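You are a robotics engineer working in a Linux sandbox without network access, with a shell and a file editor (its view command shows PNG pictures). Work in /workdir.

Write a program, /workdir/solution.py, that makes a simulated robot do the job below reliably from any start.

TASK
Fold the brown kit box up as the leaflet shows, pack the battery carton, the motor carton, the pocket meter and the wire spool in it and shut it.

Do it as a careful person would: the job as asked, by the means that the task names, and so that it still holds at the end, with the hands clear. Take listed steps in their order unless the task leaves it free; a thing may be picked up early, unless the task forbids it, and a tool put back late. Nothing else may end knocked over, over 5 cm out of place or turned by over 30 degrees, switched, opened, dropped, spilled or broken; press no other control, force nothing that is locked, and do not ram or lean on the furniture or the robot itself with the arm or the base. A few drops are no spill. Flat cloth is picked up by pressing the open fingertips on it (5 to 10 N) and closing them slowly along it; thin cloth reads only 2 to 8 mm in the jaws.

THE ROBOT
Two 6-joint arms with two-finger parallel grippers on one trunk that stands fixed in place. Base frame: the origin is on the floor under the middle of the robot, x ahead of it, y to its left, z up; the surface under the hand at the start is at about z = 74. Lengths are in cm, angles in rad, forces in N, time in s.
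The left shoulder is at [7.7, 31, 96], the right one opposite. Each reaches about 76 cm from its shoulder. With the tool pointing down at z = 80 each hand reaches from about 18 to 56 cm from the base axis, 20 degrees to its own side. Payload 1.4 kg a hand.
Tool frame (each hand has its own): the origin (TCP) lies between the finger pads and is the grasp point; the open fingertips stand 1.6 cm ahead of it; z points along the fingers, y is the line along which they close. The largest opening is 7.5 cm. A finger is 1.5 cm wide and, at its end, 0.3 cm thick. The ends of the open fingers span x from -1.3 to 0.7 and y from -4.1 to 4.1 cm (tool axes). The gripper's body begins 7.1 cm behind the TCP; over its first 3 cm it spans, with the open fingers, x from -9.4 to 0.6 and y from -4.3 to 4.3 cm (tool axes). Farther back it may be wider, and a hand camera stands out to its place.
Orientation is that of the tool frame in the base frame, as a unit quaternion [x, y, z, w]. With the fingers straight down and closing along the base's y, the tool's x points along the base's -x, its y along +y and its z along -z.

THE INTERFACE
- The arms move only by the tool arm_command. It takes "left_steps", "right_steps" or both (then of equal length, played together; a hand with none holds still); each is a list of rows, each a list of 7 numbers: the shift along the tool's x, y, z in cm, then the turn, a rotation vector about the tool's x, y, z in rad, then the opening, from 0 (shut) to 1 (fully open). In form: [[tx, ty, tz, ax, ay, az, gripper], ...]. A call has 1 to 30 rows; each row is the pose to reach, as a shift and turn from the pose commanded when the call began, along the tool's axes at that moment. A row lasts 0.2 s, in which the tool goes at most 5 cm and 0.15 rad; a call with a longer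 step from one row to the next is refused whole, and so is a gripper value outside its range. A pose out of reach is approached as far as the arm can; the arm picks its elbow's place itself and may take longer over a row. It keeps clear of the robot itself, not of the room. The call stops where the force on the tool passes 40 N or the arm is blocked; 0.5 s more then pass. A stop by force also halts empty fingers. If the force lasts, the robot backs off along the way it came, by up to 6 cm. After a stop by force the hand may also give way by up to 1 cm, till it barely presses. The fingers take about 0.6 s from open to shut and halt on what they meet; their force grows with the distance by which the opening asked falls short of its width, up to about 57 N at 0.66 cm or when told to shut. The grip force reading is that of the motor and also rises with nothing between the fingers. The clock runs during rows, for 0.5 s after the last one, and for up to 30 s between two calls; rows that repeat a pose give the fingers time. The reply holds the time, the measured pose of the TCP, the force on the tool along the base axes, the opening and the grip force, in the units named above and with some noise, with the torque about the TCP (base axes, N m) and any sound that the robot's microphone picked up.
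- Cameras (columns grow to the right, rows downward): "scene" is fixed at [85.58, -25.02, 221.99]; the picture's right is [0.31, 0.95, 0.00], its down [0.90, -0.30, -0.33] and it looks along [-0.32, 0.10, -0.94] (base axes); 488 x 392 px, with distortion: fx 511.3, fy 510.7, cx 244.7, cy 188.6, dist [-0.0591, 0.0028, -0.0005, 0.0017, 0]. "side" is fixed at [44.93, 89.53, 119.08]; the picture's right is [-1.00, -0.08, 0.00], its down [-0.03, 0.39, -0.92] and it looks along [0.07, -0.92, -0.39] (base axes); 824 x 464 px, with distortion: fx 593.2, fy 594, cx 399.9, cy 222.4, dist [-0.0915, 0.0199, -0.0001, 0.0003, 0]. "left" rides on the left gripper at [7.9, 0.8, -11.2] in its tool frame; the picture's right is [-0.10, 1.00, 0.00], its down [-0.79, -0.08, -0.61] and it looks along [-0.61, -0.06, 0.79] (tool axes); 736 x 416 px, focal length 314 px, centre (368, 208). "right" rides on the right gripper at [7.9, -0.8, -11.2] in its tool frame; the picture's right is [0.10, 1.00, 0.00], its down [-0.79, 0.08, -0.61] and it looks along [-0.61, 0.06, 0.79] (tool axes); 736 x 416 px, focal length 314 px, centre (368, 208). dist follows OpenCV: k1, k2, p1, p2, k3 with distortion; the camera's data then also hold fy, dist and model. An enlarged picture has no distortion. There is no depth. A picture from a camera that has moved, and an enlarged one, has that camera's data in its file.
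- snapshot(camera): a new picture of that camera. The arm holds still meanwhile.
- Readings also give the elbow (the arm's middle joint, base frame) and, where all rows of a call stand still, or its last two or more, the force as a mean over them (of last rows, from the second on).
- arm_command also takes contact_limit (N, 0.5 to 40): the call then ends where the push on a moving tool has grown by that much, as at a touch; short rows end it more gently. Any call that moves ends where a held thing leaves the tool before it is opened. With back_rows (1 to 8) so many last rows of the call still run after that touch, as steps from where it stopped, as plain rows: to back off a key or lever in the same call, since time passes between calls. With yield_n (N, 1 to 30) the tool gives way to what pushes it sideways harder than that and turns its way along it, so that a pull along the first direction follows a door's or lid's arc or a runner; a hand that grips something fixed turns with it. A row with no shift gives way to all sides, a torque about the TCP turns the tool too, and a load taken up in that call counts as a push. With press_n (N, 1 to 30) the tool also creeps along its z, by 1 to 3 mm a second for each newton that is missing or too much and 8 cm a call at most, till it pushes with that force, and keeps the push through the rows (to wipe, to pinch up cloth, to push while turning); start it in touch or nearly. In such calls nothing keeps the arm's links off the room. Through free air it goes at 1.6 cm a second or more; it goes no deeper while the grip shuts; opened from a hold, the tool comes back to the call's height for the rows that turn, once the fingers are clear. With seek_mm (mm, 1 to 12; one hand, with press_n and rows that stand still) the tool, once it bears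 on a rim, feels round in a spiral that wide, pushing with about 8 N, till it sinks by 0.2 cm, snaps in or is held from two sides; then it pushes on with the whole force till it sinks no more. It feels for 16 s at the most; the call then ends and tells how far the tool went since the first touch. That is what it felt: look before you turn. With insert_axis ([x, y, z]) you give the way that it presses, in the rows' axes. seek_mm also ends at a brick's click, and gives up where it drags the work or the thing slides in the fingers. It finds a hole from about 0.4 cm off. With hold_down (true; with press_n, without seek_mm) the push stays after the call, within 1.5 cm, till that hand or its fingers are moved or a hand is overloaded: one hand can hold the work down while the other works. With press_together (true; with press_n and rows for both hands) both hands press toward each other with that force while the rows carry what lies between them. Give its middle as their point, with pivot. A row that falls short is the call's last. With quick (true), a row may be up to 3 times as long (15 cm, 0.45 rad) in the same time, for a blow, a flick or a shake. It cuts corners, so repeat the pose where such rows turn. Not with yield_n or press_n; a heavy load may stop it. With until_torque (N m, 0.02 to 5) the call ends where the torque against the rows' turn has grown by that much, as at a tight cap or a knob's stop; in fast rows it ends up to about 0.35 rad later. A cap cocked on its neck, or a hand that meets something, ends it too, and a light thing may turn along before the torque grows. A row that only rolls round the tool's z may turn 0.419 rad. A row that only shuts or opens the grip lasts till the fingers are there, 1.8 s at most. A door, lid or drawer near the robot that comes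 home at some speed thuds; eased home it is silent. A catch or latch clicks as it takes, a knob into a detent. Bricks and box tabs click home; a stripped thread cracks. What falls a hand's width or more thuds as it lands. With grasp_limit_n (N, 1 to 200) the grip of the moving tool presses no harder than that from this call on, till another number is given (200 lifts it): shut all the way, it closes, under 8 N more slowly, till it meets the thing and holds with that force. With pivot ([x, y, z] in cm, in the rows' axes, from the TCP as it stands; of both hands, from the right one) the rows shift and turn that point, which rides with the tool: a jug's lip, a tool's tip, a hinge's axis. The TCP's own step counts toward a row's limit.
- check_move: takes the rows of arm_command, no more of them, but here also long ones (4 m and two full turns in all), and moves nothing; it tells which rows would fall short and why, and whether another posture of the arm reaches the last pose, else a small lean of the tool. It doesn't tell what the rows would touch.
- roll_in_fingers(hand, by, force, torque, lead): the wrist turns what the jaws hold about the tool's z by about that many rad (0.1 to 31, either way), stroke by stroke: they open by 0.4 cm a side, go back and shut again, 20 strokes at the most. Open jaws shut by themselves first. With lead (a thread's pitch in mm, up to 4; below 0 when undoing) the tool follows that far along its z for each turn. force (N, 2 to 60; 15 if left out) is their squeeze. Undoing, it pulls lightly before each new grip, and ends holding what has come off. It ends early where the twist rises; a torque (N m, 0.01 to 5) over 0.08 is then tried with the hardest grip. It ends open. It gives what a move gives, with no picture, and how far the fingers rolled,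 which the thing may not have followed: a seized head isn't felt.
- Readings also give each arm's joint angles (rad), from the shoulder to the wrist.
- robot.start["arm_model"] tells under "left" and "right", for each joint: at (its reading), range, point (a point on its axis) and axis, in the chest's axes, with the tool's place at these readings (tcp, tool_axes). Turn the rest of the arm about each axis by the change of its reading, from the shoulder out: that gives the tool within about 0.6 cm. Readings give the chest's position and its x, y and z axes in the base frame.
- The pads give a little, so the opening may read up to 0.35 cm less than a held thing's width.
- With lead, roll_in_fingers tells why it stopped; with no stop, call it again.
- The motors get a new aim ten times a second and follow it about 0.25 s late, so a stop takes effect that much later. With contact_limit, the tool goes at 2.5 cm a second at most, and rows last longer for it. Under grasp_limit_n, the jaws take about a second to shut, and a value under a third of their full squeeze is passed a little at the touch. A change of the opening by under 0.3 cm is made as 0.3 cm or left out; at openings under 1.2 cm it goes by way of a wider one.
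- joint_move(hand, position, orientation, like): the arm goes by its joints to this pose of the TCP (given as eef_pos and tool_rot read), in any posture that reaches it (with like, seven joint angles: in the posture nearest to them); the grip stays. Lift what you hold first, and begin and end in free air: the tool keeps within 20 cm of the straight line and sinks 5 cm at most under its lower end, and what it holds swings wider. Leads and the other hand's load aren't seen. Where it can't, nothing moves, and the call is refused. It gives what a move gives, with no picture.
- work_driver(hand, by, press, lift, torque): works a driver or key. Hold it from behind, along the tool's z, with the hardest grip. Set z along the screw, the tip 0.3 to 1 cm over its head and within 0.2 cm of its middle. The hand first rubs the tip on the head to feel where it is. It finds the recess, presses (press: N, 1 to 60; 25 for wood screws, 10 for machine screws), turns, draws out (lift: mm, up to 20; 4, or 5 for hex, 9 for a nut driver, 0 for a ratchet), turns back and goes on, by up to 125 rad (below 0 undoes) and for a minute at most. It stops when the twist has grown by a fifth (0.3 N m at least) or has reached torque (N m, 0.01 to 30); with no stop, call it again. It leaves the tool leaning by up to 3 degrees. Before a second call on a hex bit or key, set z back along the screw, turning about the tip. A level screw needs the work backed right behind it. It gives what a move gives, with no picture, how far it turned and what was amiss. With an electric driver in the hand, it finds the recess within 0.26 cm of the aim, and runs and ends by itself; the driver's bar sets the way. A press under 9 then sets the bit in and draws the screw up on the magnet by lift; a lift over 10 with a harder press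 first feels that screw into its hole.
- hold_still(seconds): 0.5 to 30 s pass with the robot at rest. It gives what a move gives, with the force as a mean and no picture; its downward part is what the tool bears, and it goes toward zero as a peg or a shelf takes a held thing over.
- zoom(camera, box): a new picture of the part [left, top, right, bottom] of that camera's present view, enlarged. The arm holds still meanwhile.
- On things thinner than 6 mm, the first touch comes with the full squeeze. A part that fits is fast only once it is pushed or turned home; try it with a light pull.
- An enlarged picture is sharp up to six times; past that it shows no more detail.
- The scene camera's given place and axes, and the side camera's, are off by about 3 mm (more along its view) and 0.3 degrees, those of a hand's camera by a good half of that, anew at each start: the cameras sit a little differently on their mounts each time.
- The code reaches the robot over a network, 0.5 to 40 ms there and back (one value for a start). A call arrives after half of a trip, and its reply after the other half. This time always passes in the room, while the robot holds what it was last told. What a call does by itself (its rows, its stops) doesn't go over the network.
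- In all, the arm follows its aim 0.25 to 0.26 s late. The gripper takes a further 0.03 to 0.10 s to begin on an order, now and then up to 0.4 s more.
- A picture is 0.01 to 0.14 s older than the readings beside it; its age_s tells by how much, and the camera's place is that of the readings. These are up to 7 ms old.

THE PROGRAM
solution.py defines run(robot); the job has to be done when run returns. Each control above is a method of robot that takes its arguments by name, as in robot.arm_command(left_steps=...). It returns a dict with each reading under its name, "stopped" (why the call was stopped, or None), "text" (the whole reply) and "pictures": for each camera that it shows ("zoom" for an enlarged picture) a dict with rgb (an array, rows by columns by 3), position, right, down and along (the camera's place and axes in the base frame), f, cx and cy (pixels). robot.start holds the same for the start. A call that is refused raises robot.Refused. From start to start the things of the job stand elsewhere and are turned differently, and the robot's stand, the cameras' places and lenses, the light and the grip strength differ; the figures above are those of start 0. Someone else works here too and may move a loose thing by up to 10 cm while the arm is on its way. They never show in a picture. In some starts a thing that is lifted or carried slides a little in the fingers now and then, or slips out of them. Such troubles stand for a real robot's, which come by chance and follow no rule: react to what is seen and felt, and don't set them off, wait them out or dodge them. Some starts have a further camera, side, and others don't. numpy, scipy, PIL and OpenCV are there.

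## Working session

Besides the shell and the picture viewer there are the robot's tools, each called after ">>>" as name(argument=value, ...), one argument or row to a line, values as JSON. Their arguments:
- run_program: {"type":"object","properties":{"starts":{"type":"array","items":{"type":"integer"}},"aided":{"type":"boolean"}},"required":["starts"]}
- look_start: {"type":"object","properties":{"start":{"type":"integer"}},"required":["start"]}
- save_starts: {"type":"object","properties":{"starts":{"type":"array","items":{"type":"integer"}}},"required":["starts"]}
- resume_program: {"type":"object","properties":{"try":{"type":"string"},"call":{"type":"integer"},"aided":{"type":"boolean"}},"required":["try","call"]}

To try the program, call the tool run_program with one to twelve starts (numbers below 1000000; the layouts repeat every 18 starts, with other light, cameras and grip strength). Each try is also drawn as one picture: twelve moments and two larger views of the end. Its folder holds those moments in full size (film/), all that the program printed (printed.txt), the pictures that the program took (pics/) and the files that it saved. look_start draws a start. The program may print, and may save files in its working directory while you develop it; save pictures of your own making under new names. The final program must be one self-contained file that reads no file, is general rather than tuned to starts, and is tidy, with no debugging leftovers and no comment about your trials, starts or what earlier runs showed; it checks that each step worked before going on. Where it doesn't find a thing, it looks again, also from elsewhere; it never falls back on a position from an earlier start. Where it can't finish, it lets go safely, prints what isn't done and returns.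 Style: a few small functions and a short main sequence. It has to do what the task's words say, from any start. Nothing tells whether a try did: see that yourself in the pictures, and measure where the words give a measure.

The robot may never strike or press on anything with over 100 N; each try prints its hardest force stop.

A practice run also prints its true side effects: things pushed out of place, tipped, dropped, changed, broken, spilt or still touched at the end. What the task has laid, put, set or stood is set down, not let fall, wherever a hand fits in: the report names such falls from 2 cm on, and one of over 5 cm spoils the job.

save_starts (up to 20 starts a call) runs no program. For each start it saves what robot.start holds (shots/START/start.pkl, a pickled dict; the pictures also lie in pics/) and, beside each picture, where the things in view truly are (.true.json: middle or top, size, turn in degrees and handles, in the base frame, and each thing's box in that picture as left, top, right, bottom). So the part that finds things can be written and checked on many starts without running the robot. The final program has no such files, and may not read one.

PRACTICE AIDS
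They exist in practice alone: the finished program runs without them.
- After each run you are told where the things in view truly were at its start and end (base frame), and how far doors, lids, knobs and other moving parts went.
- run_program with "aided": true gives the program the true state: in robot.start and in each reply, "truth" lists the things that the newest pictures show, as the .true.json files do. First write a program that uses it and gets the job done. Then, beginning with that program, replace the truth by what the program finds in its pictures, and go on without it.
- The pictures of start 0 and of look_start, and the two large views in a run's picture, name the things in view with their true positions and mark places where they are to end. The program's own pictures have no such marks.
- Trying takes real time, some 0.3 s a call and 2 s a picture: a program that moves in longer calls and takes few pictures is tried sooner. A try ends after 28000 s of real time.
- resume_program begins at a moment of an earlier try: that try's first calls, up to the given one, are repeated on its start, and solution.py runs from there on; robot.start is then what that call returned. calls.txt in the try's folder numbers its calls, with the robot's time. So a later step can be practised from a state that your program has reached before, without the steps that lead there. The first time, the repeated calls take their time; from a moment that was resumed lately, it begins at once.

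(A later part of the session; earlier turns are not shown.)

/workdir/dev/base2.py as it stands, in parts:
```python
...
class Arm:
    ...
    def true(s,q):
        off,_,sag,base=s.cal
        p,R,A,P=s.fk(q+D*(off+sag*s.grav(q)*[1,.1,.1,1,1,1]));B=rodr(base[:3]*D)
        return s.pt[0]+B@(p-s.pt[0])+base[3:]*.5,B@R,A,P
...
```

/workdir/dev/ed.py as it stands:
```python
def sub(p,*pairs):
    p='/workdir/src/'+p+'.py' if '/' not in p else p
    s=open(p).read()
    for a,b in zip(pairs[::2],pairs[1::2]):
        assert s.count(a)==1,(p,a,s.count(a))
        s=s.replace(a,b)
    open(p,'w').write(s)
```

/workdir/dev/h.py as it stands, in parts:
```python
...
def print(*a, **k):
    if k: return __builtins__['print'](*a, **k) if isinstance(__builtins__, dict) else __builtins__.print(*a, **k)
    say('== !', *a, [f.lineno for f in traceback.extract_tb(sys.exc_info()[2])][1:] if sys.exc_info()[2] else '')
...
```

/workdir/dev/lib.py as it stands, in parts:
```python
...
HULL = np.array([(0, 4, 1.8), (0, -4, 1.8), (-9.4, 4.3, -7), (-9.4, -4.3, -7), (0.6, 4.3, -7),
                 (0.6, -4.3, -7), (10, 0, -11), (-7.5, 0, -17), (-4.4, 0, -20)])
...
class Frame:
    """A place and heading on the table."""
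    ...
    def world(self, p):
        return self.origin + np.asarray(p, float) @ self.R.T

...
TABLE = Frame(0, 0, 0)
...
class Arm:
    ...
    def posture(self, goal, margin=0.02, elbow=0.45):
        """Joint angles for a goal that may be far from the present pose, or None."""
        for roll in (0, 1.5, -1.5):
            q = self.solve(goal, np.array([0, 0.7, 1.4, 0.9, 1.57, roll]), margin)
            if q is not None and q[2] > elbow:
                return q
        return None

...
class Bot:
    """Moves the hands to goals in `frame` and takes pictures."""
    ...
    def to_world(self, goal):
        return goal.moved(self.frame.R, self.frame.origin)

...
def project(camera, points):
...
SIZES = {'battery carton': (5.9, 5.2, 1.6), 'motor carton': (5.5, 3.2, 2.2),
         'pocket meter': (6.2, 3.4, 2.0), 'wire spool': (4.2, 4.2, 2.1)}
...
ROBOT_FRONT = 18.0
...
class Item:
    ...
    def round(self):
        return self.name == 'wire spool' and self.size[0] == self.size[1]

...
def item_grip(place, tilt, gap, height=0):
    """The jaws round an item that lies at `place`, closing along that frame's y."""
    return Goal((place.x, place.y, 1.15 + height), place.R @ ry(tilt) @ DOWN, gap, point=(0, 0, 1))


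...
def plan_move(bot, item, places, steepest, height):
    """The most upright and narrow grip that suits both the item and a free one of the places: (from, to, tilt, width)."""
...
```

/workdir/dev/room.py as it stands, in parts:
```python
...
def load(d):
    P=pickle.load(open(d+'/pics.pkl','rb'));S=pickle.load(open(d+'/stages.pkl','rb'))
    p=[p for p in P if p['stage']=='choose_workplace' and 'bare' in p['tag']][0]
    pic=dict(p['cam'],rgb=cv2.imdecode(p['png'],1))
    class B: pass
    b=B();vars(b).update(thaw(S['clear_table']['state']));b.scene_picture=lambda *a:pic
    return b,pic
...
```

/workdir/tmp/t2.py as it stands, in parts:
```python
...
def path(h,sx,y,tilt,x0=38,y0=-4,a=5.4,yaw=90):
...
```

```bash
cd /workdir && cat src/d_items.py; grep -n -B14 -A4 "battery carton is not" runs/117_start166/log.txt | cut -c1-170
```

```text
# ---------------------------------------------------------------- finding the things to pack

SIZES = {'battery carton': (5.9, 5.2, 1.6), 'motor carton': (5.5, 3.2, 2.2),
         'pocket meter': (6.2, 3.4, 2.0), 'wire spool': (4.2, 4.2, 2.1)}
HUES = {'battery carton': 277, 'motor carton': 222, 'pocket meter': 0, 'wire spool': 130}
CARD_HUE = 32
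RING = np.array([(cos(a), sin(a)) for a in range(0, 360, 10)])
CELL = 0.125
ROBOT_FRONT = 18.0
FINGER = [(0.7, 0.3, 1.8), (-1.3, 0.3, 1.8), (0.7, 1.4, -2.2), (-3.5, 1.4, -2.2)]     # its outer side, from its pad


@dataclass
class Item:
    name: str
    size: tuple
    frame: Frame

    def round(self):
        return self.name == 'wire spool' and self.size[0] == self.size[1]

    def corners(self):
        base = RING if self.round() else [(1, 1), (-1, 1), (-1, -1), (1, -1)]
        return self.frame.world([(x / 2, y / 2, z) for x, y in base for z in (0, 1)] * np.array(self.size))

    def distance(self, points):
        """From the item's footprint, seen from above."""
        return length((abs(self.frame.local(points)[..., :2]) - np.array(self.size[:2]) / 2).clip(0))


def top_view(picture, centre, radius):
    """The table seen from above: its points, colours relative to the bare table, and their slopes."""
    grid = table_grid(centre, radius, CELL, 1)
    view = sample(smoothed(picture), project(picture, grid)) + 15
    seen = ~np.isnan(view[..., 0])
    if seen.mean() < 0.05:
        raise Trouble('the place is out of the picture')
    light = view[seen & (view.sum(-1) >= np.median(view[seen].sum(-1)))]
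    grey = light[light[:, 2] / light[:, 0] >= np.median(light[:, 2] / light[:, 0])]
    view /= np.median(grey, 0)
    slopes = np.nan_to_num(np.gradient(np.log(view), axis=(1, 0)))
    return grid, cv2.cvtColor(np.nan_to_num(view), cv2.COLOR_RGB2HSV), slopes


def has_hue(hsv, hue):
    return (abs((hsv[..., 0] - hue + 180) % 360 - 180) < 24) & (hsv[..., 1] > 0.09) & (hsv[..., 2] > 0.15)


def silhouette(item, eye, z):
    """Points round the item as seen from `eye` against the level z, and the outward bearing at each."""
    rays = item.corners() - eye
    hull = cv2.convexHull((eye + rays * (z - eye[2]) / rays[:, 2:])[:, :2].astype(np.float32))[:, 0]
    sides = np.roll(hull, -1, 0) - hull
    ends = np.cumsum(length(sides))
    way = np.linspace(0, ends[-1], 60, endpoint=False)
    k = np.searchsorted(ends, way)
    return hull[k] + sides[k] * (1 - (ends[k] - way) / length(sides[k]))[:, None], bearing(-sides[k, 0], sides[k, 1])


def match_items(grid, hsv, slopes, coloured, eye):
    """(score, item) of each kind of item near the middle of a patch: an edge all round it, and bare table beyond."""
    middle = len(grid) // 2
    busy = np.maximum(coloured, np.tanh(np.hypot(*slopes).max(-1) / 0.08))
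    scores = []
    for c, s in RING:
        edge = (abs(c * slopes[0] + s * slopes[1]) - abs(c * slopes[1] - s * slopes[0])).max(-1)
        scores.append(np.tanh(edge.clip(0) / 0.04) - np.roll(busy, (-round(4.5 * s), -round(4.5 * c)), (0, 1)))
    windows = np.lib.stride_tricks.sliding_window_view(np.array(scores), (33, 33), (1, 2))
    for name, (a, b, c) in SIZES.items():
        best = -np.inf, None
        for size, unusual in (((a, b, c), 0), ((a, c, b), 0.15)):
            for yaw in range(0, 180, 4):
                points, out = silhouette(Item(name, size, Frame(*grid[middle, middle, :2], yaw)), eye, grid[0, 0, 2])
                i, j = (((points - grid[0, 0, :2]) / CELL).round().astype(int) - 16).clip(0, windows.shape[1] - 1).T
                total = windows[(out / 10).round().astype(int) % 36, j, i].mean(0) - unusual
                if total.max() > best[0]:
                    j, i = np.array(np.unravel_index(total.argmax(), total.shape)) + middle - 16
                    best = total.max(), Item(name, size, Frame(*grid[j, i, :2], yaw))
        score, item = best
        inside = hsv[item.distance(grid) == 0]
        shares = {other: min(has_hue(inside, hue).mean(), 0.25) for other, hue in HUES.items()}
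        if hsv[item.distance(grid) < 0.6, 2].all() and has_hue(inside, CARD_HUE).mean() < 0.6:
            yield score + shares.pop(name) - max(shares.values()), item


def spot_items(picture, centre, radius):
    """The items in a picture, by name: told by their shape and, unless glare hides it, by their colour."""
    half, matches, found = 64, [], {}
    grid, hsv, slopes = top_view(picture, centre, radius + half * CELL)
    masks = np.array([has_hue(hsv, hue) for hue in HUES.values()] + [hsv[..., 2] > 1.2], np.float32)
    peaks = {(round(radius / CELL),) * 2}
    for mask in masks if radius else ():
        heat = cv2.GaussianBlur(mask, (0, 0), 1.4 / CELL)[half:-half, half:-half]
        tops = np.argwhere((heat > 0.1) & (heat == cv2.dilate(heat, np.ones((31, 31)))))
        peaks.update(sorted(map(tuple, tops), key=lambda top: -heat[top])[:3])
    for j, i in peaks:
        patch = np.s_[..., j:j + 2 * half + 1, i:i + 2 * half + 1]
        matches += match_items(grid[patch[1:]], hsv[patch[1:]], slopes[(*patch, slice(None))], masks[:-1][patch].max(0),
                               picture['position'])
    for score, item in sorted(matches, key=lambda match: -match[0]):
        if score > 0.45 and item.name not in found and all(o.distance(item.frame.origin) > 0.5 for o in found.values()):
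            found[item.name] = item
    return found


def find_items(bot, names):
    """Look for the items from above, then more widely, then with the left hand's camera."""
    bot.park()
    bot.frame = TABLE
    missing, middle = set(names), TABLE.world((46, 18, 0))
    for spot, radius in ((None, 28), (None, 45), ((32, 12), 20), ((52, 0), 20), ((55, 28), 20), ((30, 38), 20)):
        centre = middle if spot is None else TABLE.world((*spot, 0))
        picture = bot.scene_picture(centre, radius) if spot is None else look_down(bot, 'left', centre, 32)
        found = spot_items(picture, centre, radius)
        bot.items.update({name: found[name] for name in found if spot is None or name in missing})
        missing -= set(found)
        if not missing:
            return
    raise Trouble(f'the {" and the ".join(sorted(missing))} could not be found')


def bare_table(bot):
    """A function that gives, for points of the table, how far it is bare all round them (the items apart)."""
    centre = TABLE.world((42, 0, 0))
    grid, hsv, slopes = top_view(bot.scene_picture(centre, 44), centre, 50)
    steep = np.hypot(*cv2.GaussianBlur(np.concatenate(slopes), (0, 0), 2).reshape(slopes.shape)).max(-1)
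    taken = (steep > 0.015) | (hsv[..., 1] > 0.2) | (hsv[..., 2] < 0.45)
    for item in bot.items.values():
        taken &= item.distance(grid) > 4
    room = cv2.distanceTransform((~taken).astype(np.uint8), cv2.DIST_L2, 5) * CELL
    return lambda points: np.nan_to_num(sample(room, (np.atleast_2d(points)[:, :2] - grid[0, 0, :2]) / CELL))


# ---------------------------------------------------------------- moving the things to pack

def item_grip(place, tilt, gap, height=0):
    """The jaws round an item that lies at `place`, closing along that frame's y."""
    return Goal((place.x, place.y, 1.15 + height), place.R @ ry(tilt) @ DOWN, gap, point=(0, 0, 1))


def fits(bot, item, grip, height):
    """Can the left hand come down to this grip from that height, clear of the table, the walls and the other items?"""
    hull = np.r_[HULL[:2] * (1, (grip.gap + 1) / 8, 1), HULL[2:]]
    hull = TABLE.world(grip.p + (hull - grip.point) @ grip.R.T)
    low, room = hull[:, 2] < TABLE_Z + 3.3, np.where(np.arange(len(hull)) < 2, 0.7, 3.5)
    if bot.walls_up:
        fingers = [(x, side * (grip.gap / 2 + y), z) for x, y, z in FINGER for side in (1, -1)]
        out = abs(bot.box.local(TABLE.world(grip.p + (fingers - grip.point) @ grip.R.T))[:, :2]).max(1)
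        if out.max() > 8.3 and out.min() < 9.6:
            return False
    return (hull[2:, 2].min() > TABLE_Z + 0.9 and hull[:, 0].min() > ROBOT_FRONT
            and all((other.distance(hull) > room)[low].all() for other in bot.items.values() if other.name != item.name)
            and bot.reaches('left', grip, grip.by(0, 0, height), elbow=0.75 if -grip.R[2, 2] > cos(48) else 0.45))


def lies_free(bot, item):
    return all(min(*other.distance(item.corners()), *item.distance(other.corners()), other.distance(item.frame.origin)) > 0.5
               for other in bot.items.values() if other.name != item.name)


def plan_move(bot, item, places, steepest, height):
    """The most upright and narrow grip that suits both the item and a free one of the places: (from, to, tilt, width)."""
    sides = [(turn, item.size[0]) for turn in range(0, 360, 20)] if item.round() else [
        (0, item.size[1]), (180, item.size[1]), (90, item.size[0]), (270, item.size[0])]
    grips = [(tilt, *side) for tilt in (0, -10, 10, -20, 20, -28, -35, -41, -46, -50) if abs(tilt) <= steepest for side in sides]
    for tilt, turn, width in sorted(grips, key=lambda g: abs(g[0]) + 9 * g[2] - cos(item.frame.yaw + g[1] + 20)):
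        start = item.frame.shifted(0, 0, turn)
        if fits(bot, item, item_grip(start, tilt, min(OPEN, width + 2.4)), 5):
            for end in places:
                if (lies_free(bot, replace(item, frame=end.shifted(0, 0, -turn)))
                        and fits(bot, item, item_grip(end, tilt, width + 1.2), height)):
                    return start, end, tilt, width
    return None


def move_one(bot, names, places, steepest, height):
    """Move the first of the items that can go to one of the places; failing that, one to a handier spot of bare table."""
    for name in names:
        if plan_move(bot, bot.items[name], places, steepest, height):
            return move_item(bot, name, places, steepest, height)
    room = bare_table(bot)
    spots = [Frame(x, y, yaw) for x in (44, 49, 39, 53) for y in (24, 29, 19, 14, 9) for yaw in (0, -25, 25)]
    for name in names:
        bare = [spot for spot in spots if room(spot.origin) > 4.5 and bot.items[name].distance(spot.origin) > 3]
        if plan_move(bot, bot.items[name], bare, 50, height):
            return move_item(bot, name, bare, 50, height)
    raise Trouble(f'there is no way to move the {" or the ".join(names)}')


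def move_item(bot, name, places, steepest, height):
    """Pick an item up, looking at it again from close by, and set it down at one of the places."""
    for _ in range(4):
        item = bot.items[name]
        plan = plan_move(bot, item, places, steepest, height)
        if plan is None:
            raise Trouble(f'there is no way to move the {name}')
        start, end, tilt, width = plan
        wide = item_grip(start, tilt, min(OPEN, width + 2.4))
        bot.hop('left', wide.but(p=wide.p - 4 * wide.R[:, 2] + 2.5 * Z, gap=OPEN), 7.5)
        seen = spot_items(bot.hand_picture('left'), item.frame.origin, 0).get(name)
        if seen is None:
            find_items(bot, [name])
            continue
        bot.items[name] = seen
        if length(seen.frame.origin - item.frame.origin) < 1.5:
            break
    else:
        raise Trouble(f'the {name} does not lie still')
    start, end, tilt, width = plan_move(bot, seen, places, steepest, height) or plan
    grasp(bot, name, item_grip(start, tilt, min(OPEN, width + 2.4)), width)
    carry(bot, name, item_grip(end, tilt, 0), width, height)
    bot.items[name] = Item(name, seen.size, end.shifted(0, 0, seen.frame.yaw - start.yaw))


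def grasp(bot, name, wide, width):
    bot.hop('left', wide.by(0, 0, 2.8), 3.9)
    bot.settle('left')
    bot.move('left', wide.but(F=-1.2 * Z), speed=5)
    if bot.where('left')[2] > wide.p[2] + 0.9:
        raise Trouble(f'a finger came down on the {name}')
    bot.take('left', wide.but(gap=0), f'the {name}', (width - 0.7, width + 0.4), grip=22, hold=6)


def carry(bot, name, end, width, height):
    """Carry the held item low over the table, at `height` only over the box's wall, and set it down."""
    def go(goals, speed):
        bot.move('left', goals, speed=speed)
        bot.check('left', f'the {name}', (width - 1, OPEN))
    here = bot.goal('left').by(0, 0, 3)
    go(here, 6)
    if height > 3:
        way = np.linspace(here.p, end.p + 3 * Z, 40)
        outside = way[abs(bot.box.local(TABLE.world(way))[:, :2]).max(1) > 15]
        edge = end.but(p=outside[-1]) if len(outside) else here
        go([edge, edge.by(0, 0, height - 3)], 12)
    go(end.by(0, 0, height), 12)
    go([end.by(0, 0, 0.6), end.by(0, 0, 0.3 * (height > 3), F=-2 * Z)], 6)
    bot.move('left', bot.goal('left').but(gap=width + 1.2, F=-Z), hold=2)
    bot.move('left', end.by(0, 0, max(height, 4), gap=width + 1.2), speed=8)
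65-#102 calibrate.calibrate_ar:667  B-0.4,-0.3,0.0 y0 t0 |r g7.50 29.1,-20.9,11.7 e-0.1,0.0,0.0 F-0,0,-2
66-#103 calibrate.calibrate_ar:668 wait  B-0.4,-0.3,0.0 y0 t0
67-#105 calibrate.calibrate_ar:680  B-0.4,-0.3,0.0 y0 t0 |r g7.50 24.9,-51.9,19.9 e-0.1,0.1,-0.1 F-0,2,-1
68-world offset [ 0.42  0.21 -0.1 ] 0.05
69-left [[-0.0, 2.5, -0.6, -2.9, -0.3, 1.0], [0.0, -0.0, -0.1, 0.7, 1.6, -0.0], [-0.7, -1.4, 0.0, -1.6, 1.7, 1.8], [-2.3, -0.4, 0.3, 0.4, -1.1, 3.4]]
70-right [[-0.3, 1.0, 1.0, 2.7, -1.8, 0.5], [-0.0, 0.2, -1.1, 0.6, 0.7, 0.0], [-0.3, -1.3, -0.1, 3.8, -0.1, -0.1], [-0.2, -1.1, -0.1, 1.3, 0.3, -0.7]]
71-== choose_workplace call 106 t=0
72-== clear_table call 108 t=0
73-#110 move_one.move_item:907  |l g7.50 30.2,24.4,7.7 e0.0,0.1,0.0 F-0,0,-0
74-#111 move_item.hand_picture:405 wait 
75-#113 move_item.grasp:924  batt@21.8,26.5,0.8 y166 t0 |l g7.50 29.9,24.4,4.0 e0.0,0.1,0.1 F-0,-0,1
76-#114 move_item.grasp:926  |l g7.50 29.9,24.4,1.1 e0.1,0.0,0.0 F1,0,2
77-#115 move_item.grasp:929  |l g4.84 29.8,24.5,1.1 e-0.1,0.1,0.0 F-0,-1,0
78-#116 carry.go:935  |l g3.04 29.7,24.3,4.1 e-0.2,-0.1,0.0 F-5,2,-1
79:== ! clear_table: the battery carton is not in the jaws [985, 888, 919, 938, 936, 287]
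80-#117 run.let_go:396  |l g1.23 29.8,24.3,0.4 e0.0,-0.1,0.0 F2,-1,1
81-#118 run.let_go:396  |l g4.54 29.8,24.3,0.3 e0.0,-0.1,0.0 F0,-0,1
82-#119 run.let_go:396  |l g4.54 29.5,24.5,4.2 e-0.3,0.1,-0.2 F4,-1,-4
83-#120 run.let_go:399  |l g4.54 29.5,24.6,8.8 e-0.3,0.2,-0.2 F5,-2,-2
```

```bash
cd /workdir && python3 -c "
from PIL import Image
import glob
f=sorted(glob.glob('runs/117_start166/film/*'))
print(f)
a=Image.open(f[-1]); print(a.size); a.save('tmp/a.png')
"; cat src/c_cal.py | sed -n 1,30p; python3 - <<'E'
import pickle,numpy as np
s=pickle.load(open('/workdir/runs/117_start166/stages.pkl','rb'))['start']
m=s['arm_model']['left']
print(np.array(m['range']).round(2).tolist()); print(np.array(m['point']).round(1).tolist())
E
```

```text
['runs/117_start166/film/00_0s.png', 'runs/117_start166/film/01_19s.png', 'runs/117_start166/film/02_39s.png', 'runs/117_start166/film/03_61s.png', 'runs/117_start166/film/04_79s.png', 'runs/117_start166/film/05_96s.png', 'runs/117_start166/film/06_118s.png', 'runs/117_start166/film/07_142s.png', 'runs/117_start166/film/08_177s.png', 'runs/117_start166/film/09_211s.png', 'runs/117_start166/film/10_249s.png', 'runs/117_start166/film/11_279s.png']
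(640, 400)
# ---------------------------------------------------------------- calibration against the flat blank

def camera_model(picture, frame, degrees, cm):
    """For fit_outline: the blank lies still and the camera turns and shifts."""
    edges = placed(FLAT, frame, picture)

    def model(x):
        R = turn(x[:3], degrees)
        return moved_camera(picture, R, picture['position'] - R @ picture['position'] + x[3:] * cm), edges
    return model


def find_blank(bot):
    """Find the flat blank, wherever it lies, and correct the scene camera's pose by its known size."""
    bot.box, _ = fit_frame(bot.scene_picture(TABLE.world((42, -15, 0)), 60), FLAT, Frame(42, -10, 0), 32, np.arange(-60, 61, 2))
    find_box(bot, FLAT)
    bot.scene_error = np.eye(3), np.zeros(3)
    picture = bot.scene_picture(bot.box.world((0, -8, 0)), 31)
    x, _, _ = fit_outline(picture, camera_model(picture, bot.box, 0.1, 0.2), 6, (4, 3))
    R = turn(x[:3], 0.1)
    bot.scene_error = R, picture['position'] - R @ picture['position'] + x[3:] * 0.2


def in_free_air(hull, far):
    """Clear of the table and what lies on it, of the robot's front, and of what stands beyond x = far."""
    x, height = hull[:, 0], hull[:, 2] - TABLE_Z
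    return height.min() > 6 and ((x > 21) | (height > 20)).all() and (x < far + 0.4 * height).all()


def viewpoints(bot, hand, count):
[[-2.58, 3.02], [-1.54, 2.06], [0.0, 0.0], [0.03, 3.05], [-1.54, 1.54], [0.03, 3.11], [-2.06, 2.06]]
[[6.0, 30.0, -4.1], [8.0, 29.7, 0.0], [8.0, 29.7, 0.0], [16.4, 28.3, 25.0], [41.3, 24.3, 23.1], [45.1, 23.7, 15.7], [41.1, 24.4, 12.2]]
```

View /workdir/runs/117_start166/film.png

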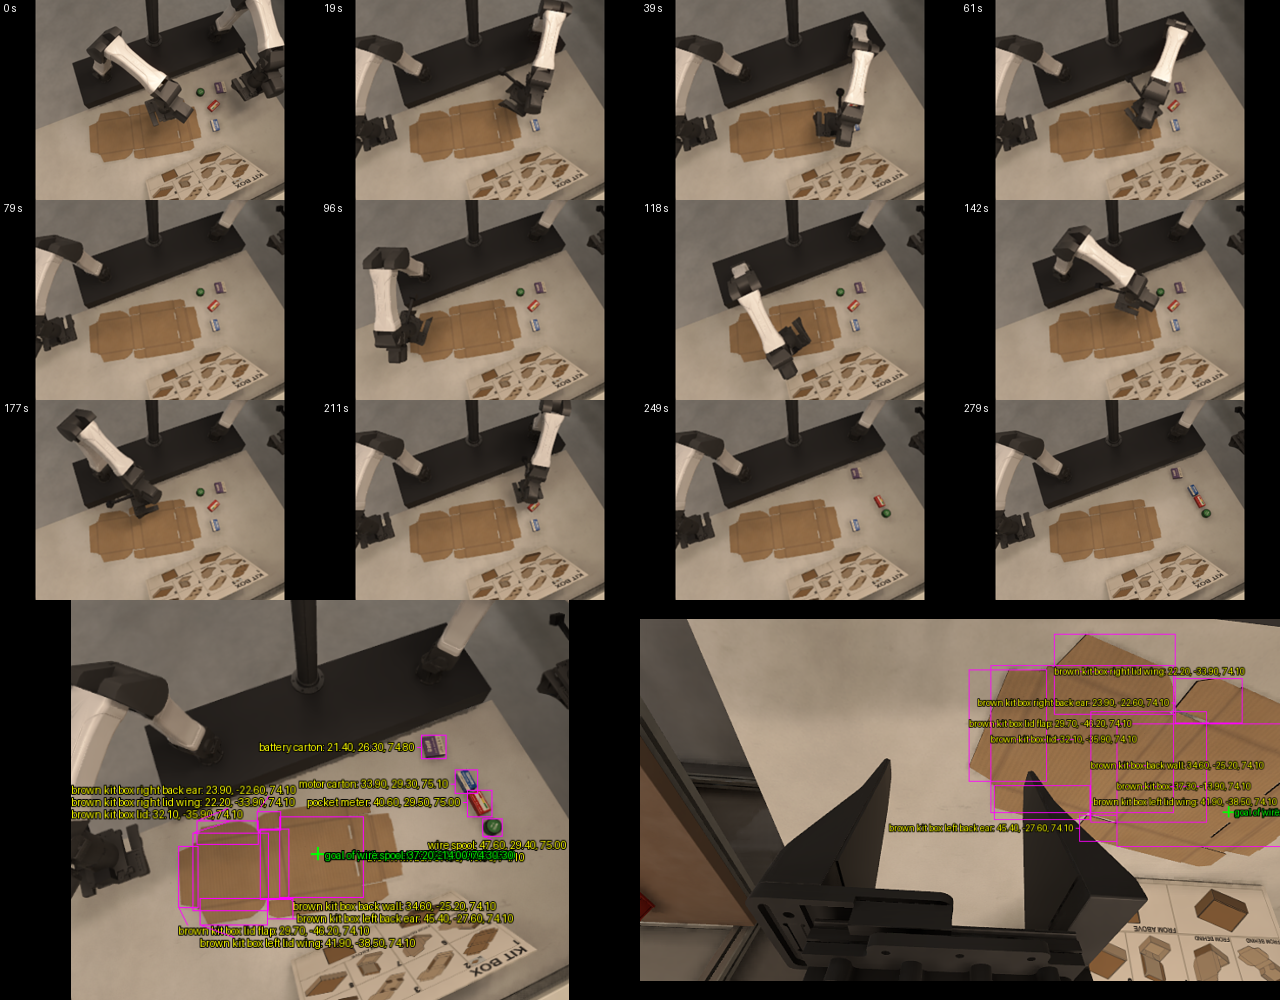

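```bash
cd /workdir && grep -n -i "plate" dev/dry2.py dev/dry.py | head; cat > dev/reachmap.py <<'E'
import sys,pickle; sys.path.insert(0,'dev')
from lib import *
class R: pass
r=R(); r.start=pickle.load(open('runs/117_start166/stages.pkl','rb'))['start']
bot=Bot(r)
spots=[Frame(x,y,yaw) for x in (44,49) for y in (24,) for yaw in (0,-25,25)]
xs=list(map(float,sys.argv[1].split(','))); ys=list(map(float,sys.argv[2].split(',')))
for name in sys.argv[3:]:
  name=[n for n in SIZES if name in n][0]; print(name, ys)
  for x in xs:
    o=[]
    for y in ys:
        s=''
        for yaw in (0,30,60,90,120,150):
            p=plan_move(bot,Item(name,SIZES[name],Frame(x,y,yaw)),spots,50,3)
            s+='.' if p is None else str(int(abs(p[2])//10))
        o.append(s)
    print(x,*o,flush=True)
E
time python3 dev/reachmap.py 18,20,22,24,26 0,10,20,30,40 battery meter
```

```text
dev/dry2.py:37:    print(x,'; '.join('%s %s%s%s'%(k,'arm%.1f:%s '%(v[0],v[4]) if v[0]<2 else '','lim%.2f %s '%(v[1],v[2]) if v[1]<.15 else '','plate%.1f:%d'%(v[3],v[5]) if v[3]<2.5 else '') for k,v in LOG.items() if v[0]<2 or v[1]<.15 or v[3]<2.5))
dev/dry.py:55:        for i,n in enumerate('arm-arm plateL plateR tableL tableR'.split(),1): k=G[:,i].argmin();print(n,'min %.1f at call %d;'%(G[k,i],G[k,0]),'calls under:',G[G[:,i]<(1.5 if i<4 else .3),0].astype(int)[:12])
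battery carton [0.0, 10.0, 20.0, 30.0, 40.0]
18.0 ...... ...... ...... ...... ......
20.0 ...... ...... ...... ...... ......
22.0 .11.11 .11.11 .11.11 .11.11 .11.11
24.0 000000 000000 000000 000000 000000
26.0 000000 000000 000000 000000 000000
pocket meter [0.0, 10.0, 20.0, 30.0, 40.0]
18.0 ...... ...... ...... ...... ......
20.0 ...... ...... ...... ...... ......
22.0 .11.11 .11.11 .11.11 .11.11 .11.11
24.0 220002 220002 220002 220002 220002
26.0 110001 110001 110001 110001 110001
real	0m5.041s
user	0m5.138s
sys	0m0.032s
```

```bash
cd /workdir && python3 - <<'E'
import json,glob
for s in range(18):
    f=glob.glob('shots/%d/**/*scene*.true.json'%s,recursive=True)
    if not f: print(s,None); continue
    t=json.load(open(f[0])); t=t if isinstance(t,list) else t.get('things',t)
    print(s,[(x['name'].split()[-2][:3],*[round(v) for v in (x.get('centre') or x.get('middle'))[:2]]) for x in t if x['name'].split()[-1] in('carton','meter','spool')])
E
grep -hE "(batt|moto|pock|wire)@" runs/1[01]*/log.txt | grep -E "grasp:924|grasp:92[0-9]|move_item:" | grep -v "carry" | cut -c1-140 | head -30
```

```text
0 [('bat', 43, 28), ('mot', 42, 6), ('poc', 69, 7), ('wir', 46, 16)]
1 [('bat', 28, 16), ('mot', 31, 26), ('poc', 41, 17), ('wir', 45, 37)]
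2 [('bat', 39, 27), ('mot', 66, 28), ('poc', 30, 33), ('wir', 55, 14)]
3 [('bat', 38, 19), ('mot', 43, 9), ('poc', 55, 16), ('wir', 55, 25)]
4 [('bat', 30, 24), ('mot', 47, 12), ('poc', 38, 16), ('wir', 28, 13)]
5 [('bat', 40, 18), ('mot', 49, 18), ('poc', 46, 31), ('wir', 57, 22)]
6 [('bat', 64, 11), ('mot', 48, 24), ('poc', 52, 10), ('wir', 39, 16)]
7 [('bat', 51, 15), ('mot', 39, 18), ('poc', 32, 27), ('wir', 54, 24)]
8 [('bat', 42, 7), ('mot', 36, 24), ('poc', 45, 25), ('wir', 64, 11)]
9 [('bat', 59, 39), ('mot', 35, 23), ('poc', 58, 19), ('wir', 45, 21)]
10 [('bat', 57, 2), ('mot', 30, 5), ('poc', 40, 3), ('wir', 49, 21)]
11 [('bat', 31, 26), ('mot', 49, 16), ('poc', 23, 21), ('wir', 42, 26)]
12 [('bat', 25, 34), ('mot', 40, 17), ('poc', 52, 24), ('wir', 24, 22)]
13 [('bat', 43, 25), ('mot', 50, 6), ('poc', 56, -3), ('wir', 39, 4)]
14 [('bat', 40, 31), ('mot', 60, 31), ('poc', 28, 22), ('wir', 46, 15)]
15 [('bat', 52, 2), ('mot', 38, 9), ('poc', 44, 23), ('wir', 58, 10)]
16 [('bat', 24, 9), ('mot', 43, 13), ('poc', 24, 19), ('wir', 33, 16)]
17 [('bat', 64, 24), ('mot', 29, 28), ('poc', 61, 8), ('wir', 38, 32)]
#115 move_item.grasp:920  batt@29.1,23.9,0.8 y165 t0 |l g5.16 28.8,24.3,1.0 e-0.2,-0.1,-0.1 F3,0,0
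#144 move_item.grasp:920  pock@36.6,16.0,1.0 y-72 t0 |l g3.36 36.6,16.3,1.0 e-0.1,0.0,-0.1 F-3,2,-0
#470 move_item.grasp:920  pock@34.2,29.2,1.0 y-0 t0 |l g3.40 33.6,29.5,1.1 e-0.1,-0.1,0.0 F1,0,3
#487 move_item.grasp:920  wire@40.9,29.3,1.1 y-45 t0 |l g4.12 40.8,29.7,1.1 e-0.1,-0.1,-0.1 F3,0,-0
#255 move_item.grasp:920  wire@49.0,13.8,1.0 y-150 t0 |l g4.09 49.0,13.9,1.4 e0.1,-0.1,0.2 F11,-4,-1
#354 move_item.grasp:920  wire@49.4,14.0,1.3 y-56 t0 |l g4.09 48.9,14.2,0.9 e-0.1,0.0,-0.2 F-6,2,2
#478 move_item.grasp:920  wire@49.3,14.1,1.2 y122 t0 |l g4.09 48.9,14.2,1.1 e0.0,0.2,-0.1 F3,-1,1
#822 move_item.grasp:920  wire@44.2,13.9,1.1 y-163 t0 |l g4.09 44.0,14.1,1.0 e0.0,-0.1,-0.2 F5,-3,-0
#494 move_item.grasp:929  B-0.1,-0.2,0.0 y-0 t0 wire@54.1,29.5,1.2 y-25 t0 |l g4.10 54.5,29.7,1.0 e-0.1,-0.2,-0.1 F-12,2,0
#467 move_one.move_item:907  moto@48.2,35.4,1.1 y0 t0 |l g7.37 47.7,29.8,7.7 e-0.1,0.0,0.1 F-3,0,-0
#152 move_item.grasp:924  wire@43.7,22.0,1.0 y103 t0 |l g6.76 49.4,20.6,4.3 e0.0,0.0,0.3 F0,1,-0
#468 move_item.grasp:929  moto@54.5,29.2,1.3 y180 t0 |l g3.15 54.4,29.3,1.2 e0.0,-0.1,0.1 F-10,-0,2
#483 move_item.grasp:929  wire@41.1,29.4,1.1 y78 t0 |l g4.10 41.0,29.6,1.1 e-0.1,-0.2,-0.1 F1,1,1
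#160 move_item.grasp:929  moto@59.6,30.4,1.1 y0 t0 |l g3.15 59.3,30.5,0.9 e0.0,-0.2,-0.2 F-9,-0,2
#122 move_item.grasp:929  pock@22.7,19.9,1.0 y60 t0 |l g3.35 22.7,20.0,1.1 e-0.1,0.1,0.0 F1,1,0
#171 move_item.grasp:929  pock@61.6,6.5,1.0 y176 t0 |l g3.35 61.4,6.8,1.6 e0.1,-0.1,0.4 F4,-2,1
#116 move_item.grasp:929  batt@38.2,19.7,0.8 y79 t0 |l g5.18 38.5,19.8,1.0 e-0.1,0.0,-0.1 F0,1,0
#139 move_one.move_item:907  wire@59.0,33.2,1.0 y-73 t0 |l g7.24 54.9,25.7,7.5 e-0.2,0.2,-0.1 F-6,-0,-1
#143 move_item.grasp:929  pock@37.4,15.8,1.0 y-68 t0 |l g3.36 37.4,16.2,1.1 e-0.1,0.0,0.0 F3,-3,0
#115 move_item.grasp:924  wire@45.8,14.7,1.0 y-76 t0 |l g6.60 39.3,15.9,4.1 e0.0,-0.1,0.2 F1,-1,1
#529 move_one.move_item:907  moto@46.9,27.1,1.1 y-179 t0 |l g7.43 47.9,29.7,7.8 e-0.2,0.0,0.2 F-3,-1,0
#150 move_item.grasp:929  wire@48.4,20.8,1.2 y106 t0 |l g4.12 48.0,20.9,0.8 e-0.1,0.0,-0.4 F9,-3,0
#131 move_item.grasp:929  wire@28.6,12.3,1.0 y-84 t0 |l g4.16 28.6,12.6,0.9 e0.0,0.0,-0.2 F4,-2,1
#145 move_item.grasp:929  pock@37.8,15.4,1.0 y-68 t0 |l g3.38 37.9,15.7,1.3 e0.0,0.0,0.2 F1,-0,-0
#143 move_item.grasp:924  batt@58.5,10.1,0.8 y62 t0 |l g7.37 51.3,14.9,4.2 e0.3,0.2,0.3 F-1,1,1
#132 move_item.grasp:924  wire@45.6,21.2,1.0 y-117 t0 |l g6.56 45.9,15.9,4.1 e-0.1,0.0,0.2 F-2,0,0
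#150 move_item.grasp:929  pock@40.0,16.5,1.0 y-72 t0 |l g3.37 40.1,16.6,1.0 e-0.1,0.0,-0.1 F-0,2,-1
#180 move_item.grasp:929  moto@65.3,28.4,1.1 y177 t0 |l g3.17 65.2,28.5,1.0 e-0.2,0.0,-0.1 F-5,-0,-0
#123 move_item.grasp:929  batt@35.0,28.1,0.8 y80 t0 |l g5.17 35.5,28.3,1.0 e0.0,0.0,-0.1 F1,-0,0
#517 move_item.grasp:929  wire@54.3,29.3,1.2 y-9 t0 |l g4.09 54.4,29.6,0.8 e-0.3,0.0,-0.3 F-12,1,1
```

```bash
cd /workdir && sed -n 1,36p dev/dry2.py | cut -c1-220; grep -n "15\.\|89\|PL" dev/dry.py | head -5 | cut -c1-200
```

```text
"""kinematic dry run of the fold steps: dry2.py FIRST LAST [x0 ...]"""
import os,sys,pickle,json,time,traceback,glob;sys.path.insert(0,'/workdir/dev')
import lib,dry
from lib import *
class R: Refused=ValueError
GAP={'roll_front_over':.86,'clamp':.86,'carry_tray':.86,'pinch_side':4.5}
def gap(s,h):
    for f in traceback.extract_stack()[::-1]:
        if f.name in GAP: return GAP[f.name]
    return .25
LOG={}
class A:
    def __init__(s,a,h): s.fk=a.actual;s.h=h
def play(s,paths,grip=None,jolts=2):
    f=[x for x in traceback.extract_stack() if x.filename.endswith('lib.py') and x.name not in('move','swing','hop','rise','park','look','settle','take')][-1];L=LOG.setdefault(f.name,[99,9,'',99,'',0])
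    for stage in zip(*paths.values()):
        for h,(q,g) in zip(paths,stage):
            a=s.arms[h];a.q,a.goal,a.sent=q,g,q;c=a.command(q,g);m=np.minimum(np.minimum(q,c)-a.limits[:,0],a.limits[:,1]-np.maximum(q,c));m[2]=min(m[2],c[2]-.3)
            if m.min()<L[1]: L[1:3]=m.min(),'%s J%d:%d'%(h[0],m.argmin()+1,f.lineno)
        G=dry.gaps(*[dry.spheres(A(a,h),a.q,a.goal.gap/7.5) for h,a in s.arms.items()])
        if G[0]<L[0]: L[0]=G[0];L[4]=f.lineno
        if min(G[1:3])<L[3]: L[3]=min(G[1:3]);L[5]=f.lineno
Bot.play=play;Bot.gap=gap;Bot.wait=lambda s,t:None;Bot.joints=lambda s,h:s.arms[h].q
def fb(bot,edges): bot.frame=bot.box;return bot.box
lib.keep_at=lambda b,p:(b.park(),fb(b,0))
lib.find_box=fb;lib.bring_within_reach=lambda b:fb(b,0)
STEPS=[s for s,_ in STEPS];names=[s.__name__ for s in STEPS];lib.attempt=lambda b,s,*a:s(b,*a);Bot.check=lambda *a:None;lib.find_lid=lambda b:(37,10);Bot.scene_picture=lambda *a:(_ for _ in ()).throw(Trouble('pic'))
for x in map(float,sys.argv[3:] or (35,39)):
    r=R();r.start=pickle.load(open('/workdir/shots/17/start.pkl','rb'));bot=Bot(r);bot.heard='click click';bot.box=bot.workplace=Frame(x if os.environ.get("RAW") else min(x,39.5),float(os.environ.get("Y",-8)),float(os.en
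    for h,a in bot.arms.items(): a.goal=Goal(TABLE.world(PARK[h]),DOWN,OPEN);a.q=a.posture(a.goal)
    for st in STEPS[names.index(sys.argv[1]):names.index(sys.argv[2])+1]:
        if st.__name__=='pack': continue
        try: st(bot)
        except Trouble as e:
            print(x,st.__name__,e,[(f.name,f.lineno) for f in traceback.extract_tb(e.__traceback__)][1:-1])
            for h,a in bot.arms.items(): a.goal=Goal(TABLE.world(PARK[h]),DOWN,OPEN);a.q=a.posture(a.goal)
```

```bash
cd /workdir && sed -n '/^def spheres/,/^class/p' dev/dry.py | head -24 | cut -c1-220; python3 - <<'E'
import sys,pickle; sys.path.insert(0,'dev')
from lib import *
s=pickle.load(open('runs/117_start166/stages.pkl','rb'))['start']
for k in ('scene','side'):
    if k not in s['pictures']: continue
    c=s['pictures'][k]; im=cv2.resize(c['rgb'],None,fx=2,fy=2,interpolation=cv2.INTER_CUBIC)[...,::-1].copy()
    for z,col in ((89.2,(0,255,0)),(86.5,(0,0,255))):
      P=np.array([(x,y,z) for x,y in ((16,-36),(16,0),(16,36),(-4,36))])
      p=project(c,P)*2+0.5
      cv2.polylines(im,[p.round().astype(np.int32)],False,col,1)
    cv2.imwrite('tmp/%s.png'%k,im)
    print(k,im.shape)
E
```

```text
def spheres(A,q,g):
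    p,R,ax,P=A.fk(q);S=[];h=g*3.75
    for s in(-1,1):
        for x,y,z,r in((.1,.1,1.3,.4),(-.3,.3,0,.9),(-1,.5,-2,1.3),(-.5,1,-4.5,1.3),(-3,1,-4.3,1.3),(-6,1,-5.8,1.2),(-8.3,1,-6.3,1.2),(-.5,1,-6.3,1.2)): S.append((*(p+R@[x,s*(h+y),z]),r))
        for x in(-.9,-4.4,-8): S.append((*(p+R@[x,s*2.8,-8]),1.7))
    for z in(-10,-13,-16,-19): S.append((*(p+R@[-4.4,0,z]),3))
    for x,r in((1,.9),(3,.9),(5,.9),(8.6,1.9)): S.append((*(p+R@[x,(.8 if A.h=='left' else -.8)*x/8,-12]),r))
    W=p+R@[-4.4,0,-16.6];u=(P[4]-W)/np.linalg.norm(P[4]-W)
    for t in(4,7): S.append((*(W+u*t),3))
    S.append((*((P[3]+P[4])/2),3.2))
    for t in np.linspace(0,1,7): S.append((*(P[3]+(P[2]-P[3])*t),4))
    for t in np.linspace(0,.7,5): S.append((*(P[2]+(P[1]-P[2])*t),4))
    return np.array(S)
NM=['finger']*8+['body']*3+['finger']*8+['body']*3+['motor']*4+['bracket']*3+['cam']+['wrist']*3+['fore']*7+['upper']*5
WORST=[99,'']
def gaps(SL,SR):
    d=(np.linalg.norm(SL[:,None,:3]-SR[None,:,:3],axis=2)-SL[:,None,3]-SR[None,:,3]);i,j=np.unravel_index(d.argmin(),d.shape);d=d.min()
    if d<WORST[0]: WORST[:]=d,f'L {NM[i]} {SL[i].round(0)} R {NM[j]} {SR[j].round(0)}'
    f=lambda S:(np.linalg.norm(np.maximum(np.abs(S[:-5,:3]-[6,0,85.5])-[11.5,42,3.8],0),axis=1)-S[:-5,3]).min()
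    t=lambda S:(np.delete(S,[0,1,11,12],0)@[0,0,1,-1]).min()-74
    return d,f(SL),f(SR),t(SL),t(SR)
class Fake:
scene (784, 976, 3)
side (928, 1648, 3)
```

```bash
cd /workdir && python3 - <<'E'
import sys; sys.path.insert(0,'dev')
from ed import sub
sub('d_items', "for tilt in (0, -10, 10, -20, 20, -28, -35, -41, -46, -50) if", "for tilt in TILTS if",
 "ROBOT_FRONT = 18.0\n", "ROBOT_FRONT = 18.0\nTILTS = (0, -10, 10, -20, 20, -28, 28, -35, 35, -41, 41, -46, -50)\n",
 "hull[:, 0].min() > ROBOT_FRONT", "hull[2:, 0].min() > ROBOT_FRONT")
E
./B final; python3 dev/reachmap.py 16,18,20,22 0,10,20,30,40 battery meter; python3 dev/reachmap.py 62,66,70,74,78 -10,0,10,20,30,40,48 battery meter wire
```

```text
battery carton [0.0, 10.0, 20.0, 30.0, 40.0]
16.0 ...... ...... ...... ...... ......
18.0 ...... ...... ...... ...... ......
20.0 ...... ...... ...... ...... ......
22.0 .11.11 .11.11 .11.11 .11.11 .11.11
pocket meter [0.0, 10.0, 20.0, 30.0, 40.0]
16.0 ...... ...... ...... ...... ......
18.0 ...... ...... ...... ...... ......
20.0 ...... ...... ...... ...... ......
22.0 .11.11 .11.11 .11.11 .11.11 .11.11
battery carton [-10.0, 0.0, 10.0, 20.0, 30.0, 40.0, 48.0]
62.0 ..5..5 444444 343343 222222 222222 222222 323324
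66.0 ...... 5.55.5 454454 343343 333333 334334 445445
70.0 ...... ...... 5.55.5 454454 444444 445445 55.55.
74.0 ...... ...... ...... 5..5.. 5..5.. 5..5.. ......
78.0 ...... ...... ...... ...... ...... ...... ......
pocket meter [-10.0, 0.0, 10.0, 20.0, 30.0, 40.0, 48.0]
62.0 ..5..5 444444 343343 225232 222222 223252 323324
66.0 ...... 5.55.5 454454 343353 335353 335334 445445
70.0 ...... ...... 5.55.5 454454 444444 445445 55.55.
74.0 ...... ...... ...... 5..5.. 5..5.. 5..5.. ......
Still running in the background as job /tmp/bash_jobs.1000/8b70b68a6a4d (pid 19800).
```

```bash
cd /workdir && kill -- -$(cat /tmp/bash_jobs.1000/8b70b68a6a4d/pid); cat > tmp/t.py <<'E'
import sys,pickle; sys.path.insert(0,'dev')
from lib import *
np.set_printoptions(precision=2,suppress=True)
class R: pass
r=R(); r.start=pickle.load(open('runs/117_start166/stages.pkl','rb'))['start']
bot=Bot(r)
for x,y,yaw in ((21.4,26.3,-14),(19,20,0),(19,20,40),(19,30,-40)):
 for tilt in (10,20,28,35,41):
  for turn_ in (0,90,-90):
    g=item_grip(Frame(x,y,yaw+turn_),tilt,7.5)
    h=TABLE.world(g.p+(HULL-g.point)@g.R.T)
    q=bot.arms['left'].posture(bot.to_world(g),.06,.45)
    if h[2:,0].min()>15.5: print(x,y,yaw,tilt,turn_,'minx %.1f z %.1f'%(h[2:,0].min(),h[2+h[2:,0].argmin(),2]-74),'minz %.1f'%(h[2:,2].min()-74),q)
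E
timeout 100 python3 tmp/t.py
```

```text
21.4 26.3 -14 10 90 minx 17.4 z 9.1 minz 7.4 [-0.2   0.2   2.74  0.28  1.41  1.12]
21.4 26.3 -14 20 0 minx 16.3 z 15.8 minz 5.5 [ 0.24  0.53  2.3   0.65  1.57 -0.  ]
21.4 26.3 -14 20 90 minx 17.8 z 8.9 minz 5.5 [-0.33  0.34  2.66  0.34  1.28  0.97]
21.4 26.3 -14 28 0 minx 18.3 z 16.4 minz 3.8 [ 0.24  0.67  2.17  0.8   1.57 -0.  ]
21.4 26.3 -14 28 90 minx 18.0 z 8.5 minz 3.8 [-0.42  0.47  2.57  0.41  1.19  0.85]
21.4 26.3 -14 35 0 minx 20.1 z 16.7 minz 2.3 [ 0.24  0.78  2.05  0.92  1.57 -0.  ]
21.4 26.3 -14 35 90 minx 18.2 z 8.0 minz 2.3 [-0.47  0.59  2.49  0.49  1.12  0.75]
21.4 26.3 -14 41 0 minx 21.7 z 16.8 minz 1.0 [ 0.24  0.89  1.95  1.02  1.57 -0.  ]
21.4 26.3 -14 41 90 minx 18.4 z 7.6 minz 1.0 [-0.51  0.7   2.42  0.57  1.07  0.67]
19 20 0 28 0 minx 15.8 z 16.4 minz 3.8 [0.38 0.64 2.22 0.74 1.4  0.34]
19 20 0 35 0 minx 17.7 z 16.7 minz 2.3 [0.36 0.76 2.11 0.86 1.37 0.3 ]
19 20 0 41 0 minx 19.3 z 16.8 minz 1.0 [0.34 0.86 2.01 0.96 1.35 0.26]
19 20 40 20 -90 minx 15.6 z 15.8 minz 5.5 [ 0.74  0.54  2.28  0.66  1.62 -0.13]
19 20 40 28 0 minx 16.6 z 16.4 minz 3.8 [0.1  0.52 2.46 0.51 1.23 0.73]
19 20 40 28 -90 minx 16.9 z 16.4 minz 3.8 [ 0.75  0.68  2.15  0.8   1.63 -0.11]
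19 20 40 35 0 minx 18.0 z 16.7 minz 2.3 [0.05 0.64 2.37 0.6  1.17 0.65]
19 20 40 35 -90 minx 18.2 z 16.7 minz 2.3 [ 0.75  0.79  2.03  0.93  1.64 -0.1 ]
19 20 40 41 0 minx 19.2 z 16.8 minz 1.0 [0.02 0.74 2.29 0.69 1.13 0.58]
19 20 40 41 -90 minx 18.8 z 7.6 minz 1.0 [ 0.76  0.89  1.93  1.03  1.65 -0.09]
19 30 -40 20 90 minx 15.6 z 15.8 minz 5.5 [-0.38  0.42  2.53  0.5   1.41  0.47]
19 30 -40 28 0 minx 16.6 z 16.4 minz 3.8 [ 0.34  0.57  2.37  0.66  1.74 -0.32]
19 30 -40 28 90 minx 16.9 z 16.4 minz 3.8 [-0.42  0.55  2.42  0.62  1.36  0.4 ]
19 30 -40 35 0 minx 18.0 z 16.7 minz 2.3 [ 0.36  0.69  2.27  0.76  1.76 -0.28]
19 30 -40 35 90 minx 18.2 z 16.7 minz 2.3 [-0.45  0.68  2.31  0.72  1.33  0.35]
19 30 -40 41 0 minx 19.2 z 16.8 minz 1.0 [ 0.37  0.8   2.18  0.86  1.78 -0.25]
19 30 -40 41 90 minx 18.8 z 7.6 minz 1.0 [-0.47  0.78  2.22  0.81  1.31  0.31]
```

```bash
cd /workdir && python3 - <<'E'
import sys; sys.path.insert(0,'dev')
from ed import sub
sub('d_items', "for x in (44, 49, 39, 53) for y", "for x in (44, 49, 39, 53, 31) for y")
sub('dev/reachmap.py', "for x in (44,49)", "for x in (44,31)")
E
./B final; timeout 200 python3 dev/reachmap.py 16,18,20,22 0,10,20,30,40 battery meter
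```

```text
battery carton [0.0, 10.0, 20.0, 30.0, 40.0]
16.0 ...... ...... ...... ...... ......
18.0 44.44. 444444 444444 444444 444444
20.0 333333 333333 333333 333333 333333
22.0 211211 211211 211211 211211 211211
pocket meter [0.0, 10.0, 20.0, 30.0, 40.0]
16.0 ...... ...... ...... ...... ......
18.0 44.44. 444444 444444 444444 444444
20.0 333333 333333 333333 333333 333333
22.0 221212 221212 221212 221212 221212
```

```bash
cd /workdir && ./B fold_far_side 117 clear_table | grep 166
```

```text
117_start166 108
```

>>> resume_program(
  try="117_start166",
  call=108,
  aided=true,
)

```text
start 166: the program ran to its end; ended at 318 s after 88 calls; force stops 0; side effects: none; picture: runs/118_start166/film.png
truly, at the start (base frame, cm): brown kit box middle [37.3, -13.9, 74.1], turned 167.0 degrees; battery carton middle [29.8, 24.0, 74.8], turned 165.0 degrees; brown kit box inside top [37.2, -14.0, 74.3], turned 167.0 degrees; motor carton middle [46.8, 11.7, 75.1], turned -11.0 degrees; pocket meter middle [37.5, 15.8, 75.0], turned -69.0 degrees; wire spool middle [28.1, 12.9, 75.0], turned -84.0 degrees; brown kit box right side middle [26.5, -11.4, 74.1], turned to 0.0 degrees (shut 90.0, open 0.0); brown kit box right front ear middle [29.2, 0.1, 74.1], turned to -0.0 degrees (shut 90.0, open 0.0); brown kit box front wall middle [39.9, -2.6, 74.1], turned to -0.0 degrees (shut 90.0, open 0.0); brown kit box right back ear middle [23.9, -22.6, 74.1], turned to 0.0 degrees (shut 90.0, open 0.0); brown kit box back wall middle [34.6, -25.2, 74.1], turned to -0.0 degrees (shut 90.0, open 0.0); brown kit box wall top middle [40.5, 0.1, 74.1], turned to -0.0 degrees (shut 90.0, open 0.0); brown kit box left side middle [48.0, -16.4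, 74.1], turned to 0.0 degrees (shut 90.0, open 0.0); brown kit box inner wall middle [41.1, 2.7, 74.1], turned to 0.0 degrees (shut 90.0, open 0.0); brown kit box left front ear middle [50.7, -5.0, 74.1], turned to -0.0 degrees (shut 90.0, open 0.0); brown kit box left back ear middle [45.4, -27.6, 74.1], turned to 0.0 degrees (shut 90.0, open 0.0)
truly, at the end (base frame, cm): brown kit box middle [37.3, -13.9, 74.1], turned 167.0 degrees; battery carton middle [34.1, 29.4, 74.8], turned 178.0 degrees; brown kit box inside top [37.2, -14.0, 74.3], turned 167.0 degrees; motor carton middle [54.4, 29.4, 75.1], turned 0.0 degrees; pocket meter middle [41.6, 29.4, 75.0], turned 0.0 degrees; wire spool middle [47.6, 29.4, 75.0], turned -72.0 degrees; brown kit box lid flap middle [29.7, -46.2, 74.1], turned to 0.0 degrees (shut 90.0, open 0.0); brown kit box lid middle [32.1, -35.9, 74.1], turned to 0.0 degrees (shut 90.0, open 0.0); brown kit box right lid wing middle [22.2, -33.9, 74.1], turned to 0.0 degrees (shut 90.0, open 0.0); brown kit box left lid wing middle [41.9, -38.5, 74.1], turned to 0.0 degrees (shut 90.0, open 0.0); brown kit box back wall middle [34.6, -25.2, 74.1], turned to -0.0 degrees (shut 90.0, open 0.0); brown kit box right back ear middle [23.9, -22.6, 74.1], turned to 0.0 degrees (shut 90.0, open 0.0); brown kit box left back ear middle [45.4, -27.6, 74.1], turned to 0.0 degrees (shut 90.0, open 0.0)
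truly, parts that move: brown kit box right side turns from 90 (shut) to 0 (open) degrees: 0 at the start, 0 to 0 on the way, 0 at the end; brown kit box right front ear turns from 90 (shut) to 0 (open) degrees: -0 at the start, -0 to -0 on the way, -0 at the end; brown kit box front wall turns from 90 (shut) to 0 (open) degrees: -0 at the start, -0 to -0 on the way, -0 at the end; brown kit box right back ear turns from 90 (shut) to 0 (open) degrees: 0 at the start, 0 to 0 on the way, 0 at the end; brown kit box back wall turns from 90 (shut) to 0 (open) degrees: -0 at the start, -0 to -0 on the way, -0 at the end; brown kit box wall top turns from 90 (shut) to 0 (open) degrees: -0 at the start, -0 to -0 on the way, -0 at the end; brown kit box left side turns from 90 (shut) to 0 (open) degrees: 0 at the start, 0 to 0 on the way, 0 at the end; brown kit box inner wall turns from 90 (shut) to 0 (open) degrees: 0 at the start, 0 to 0 on the way, 0 at the end
```

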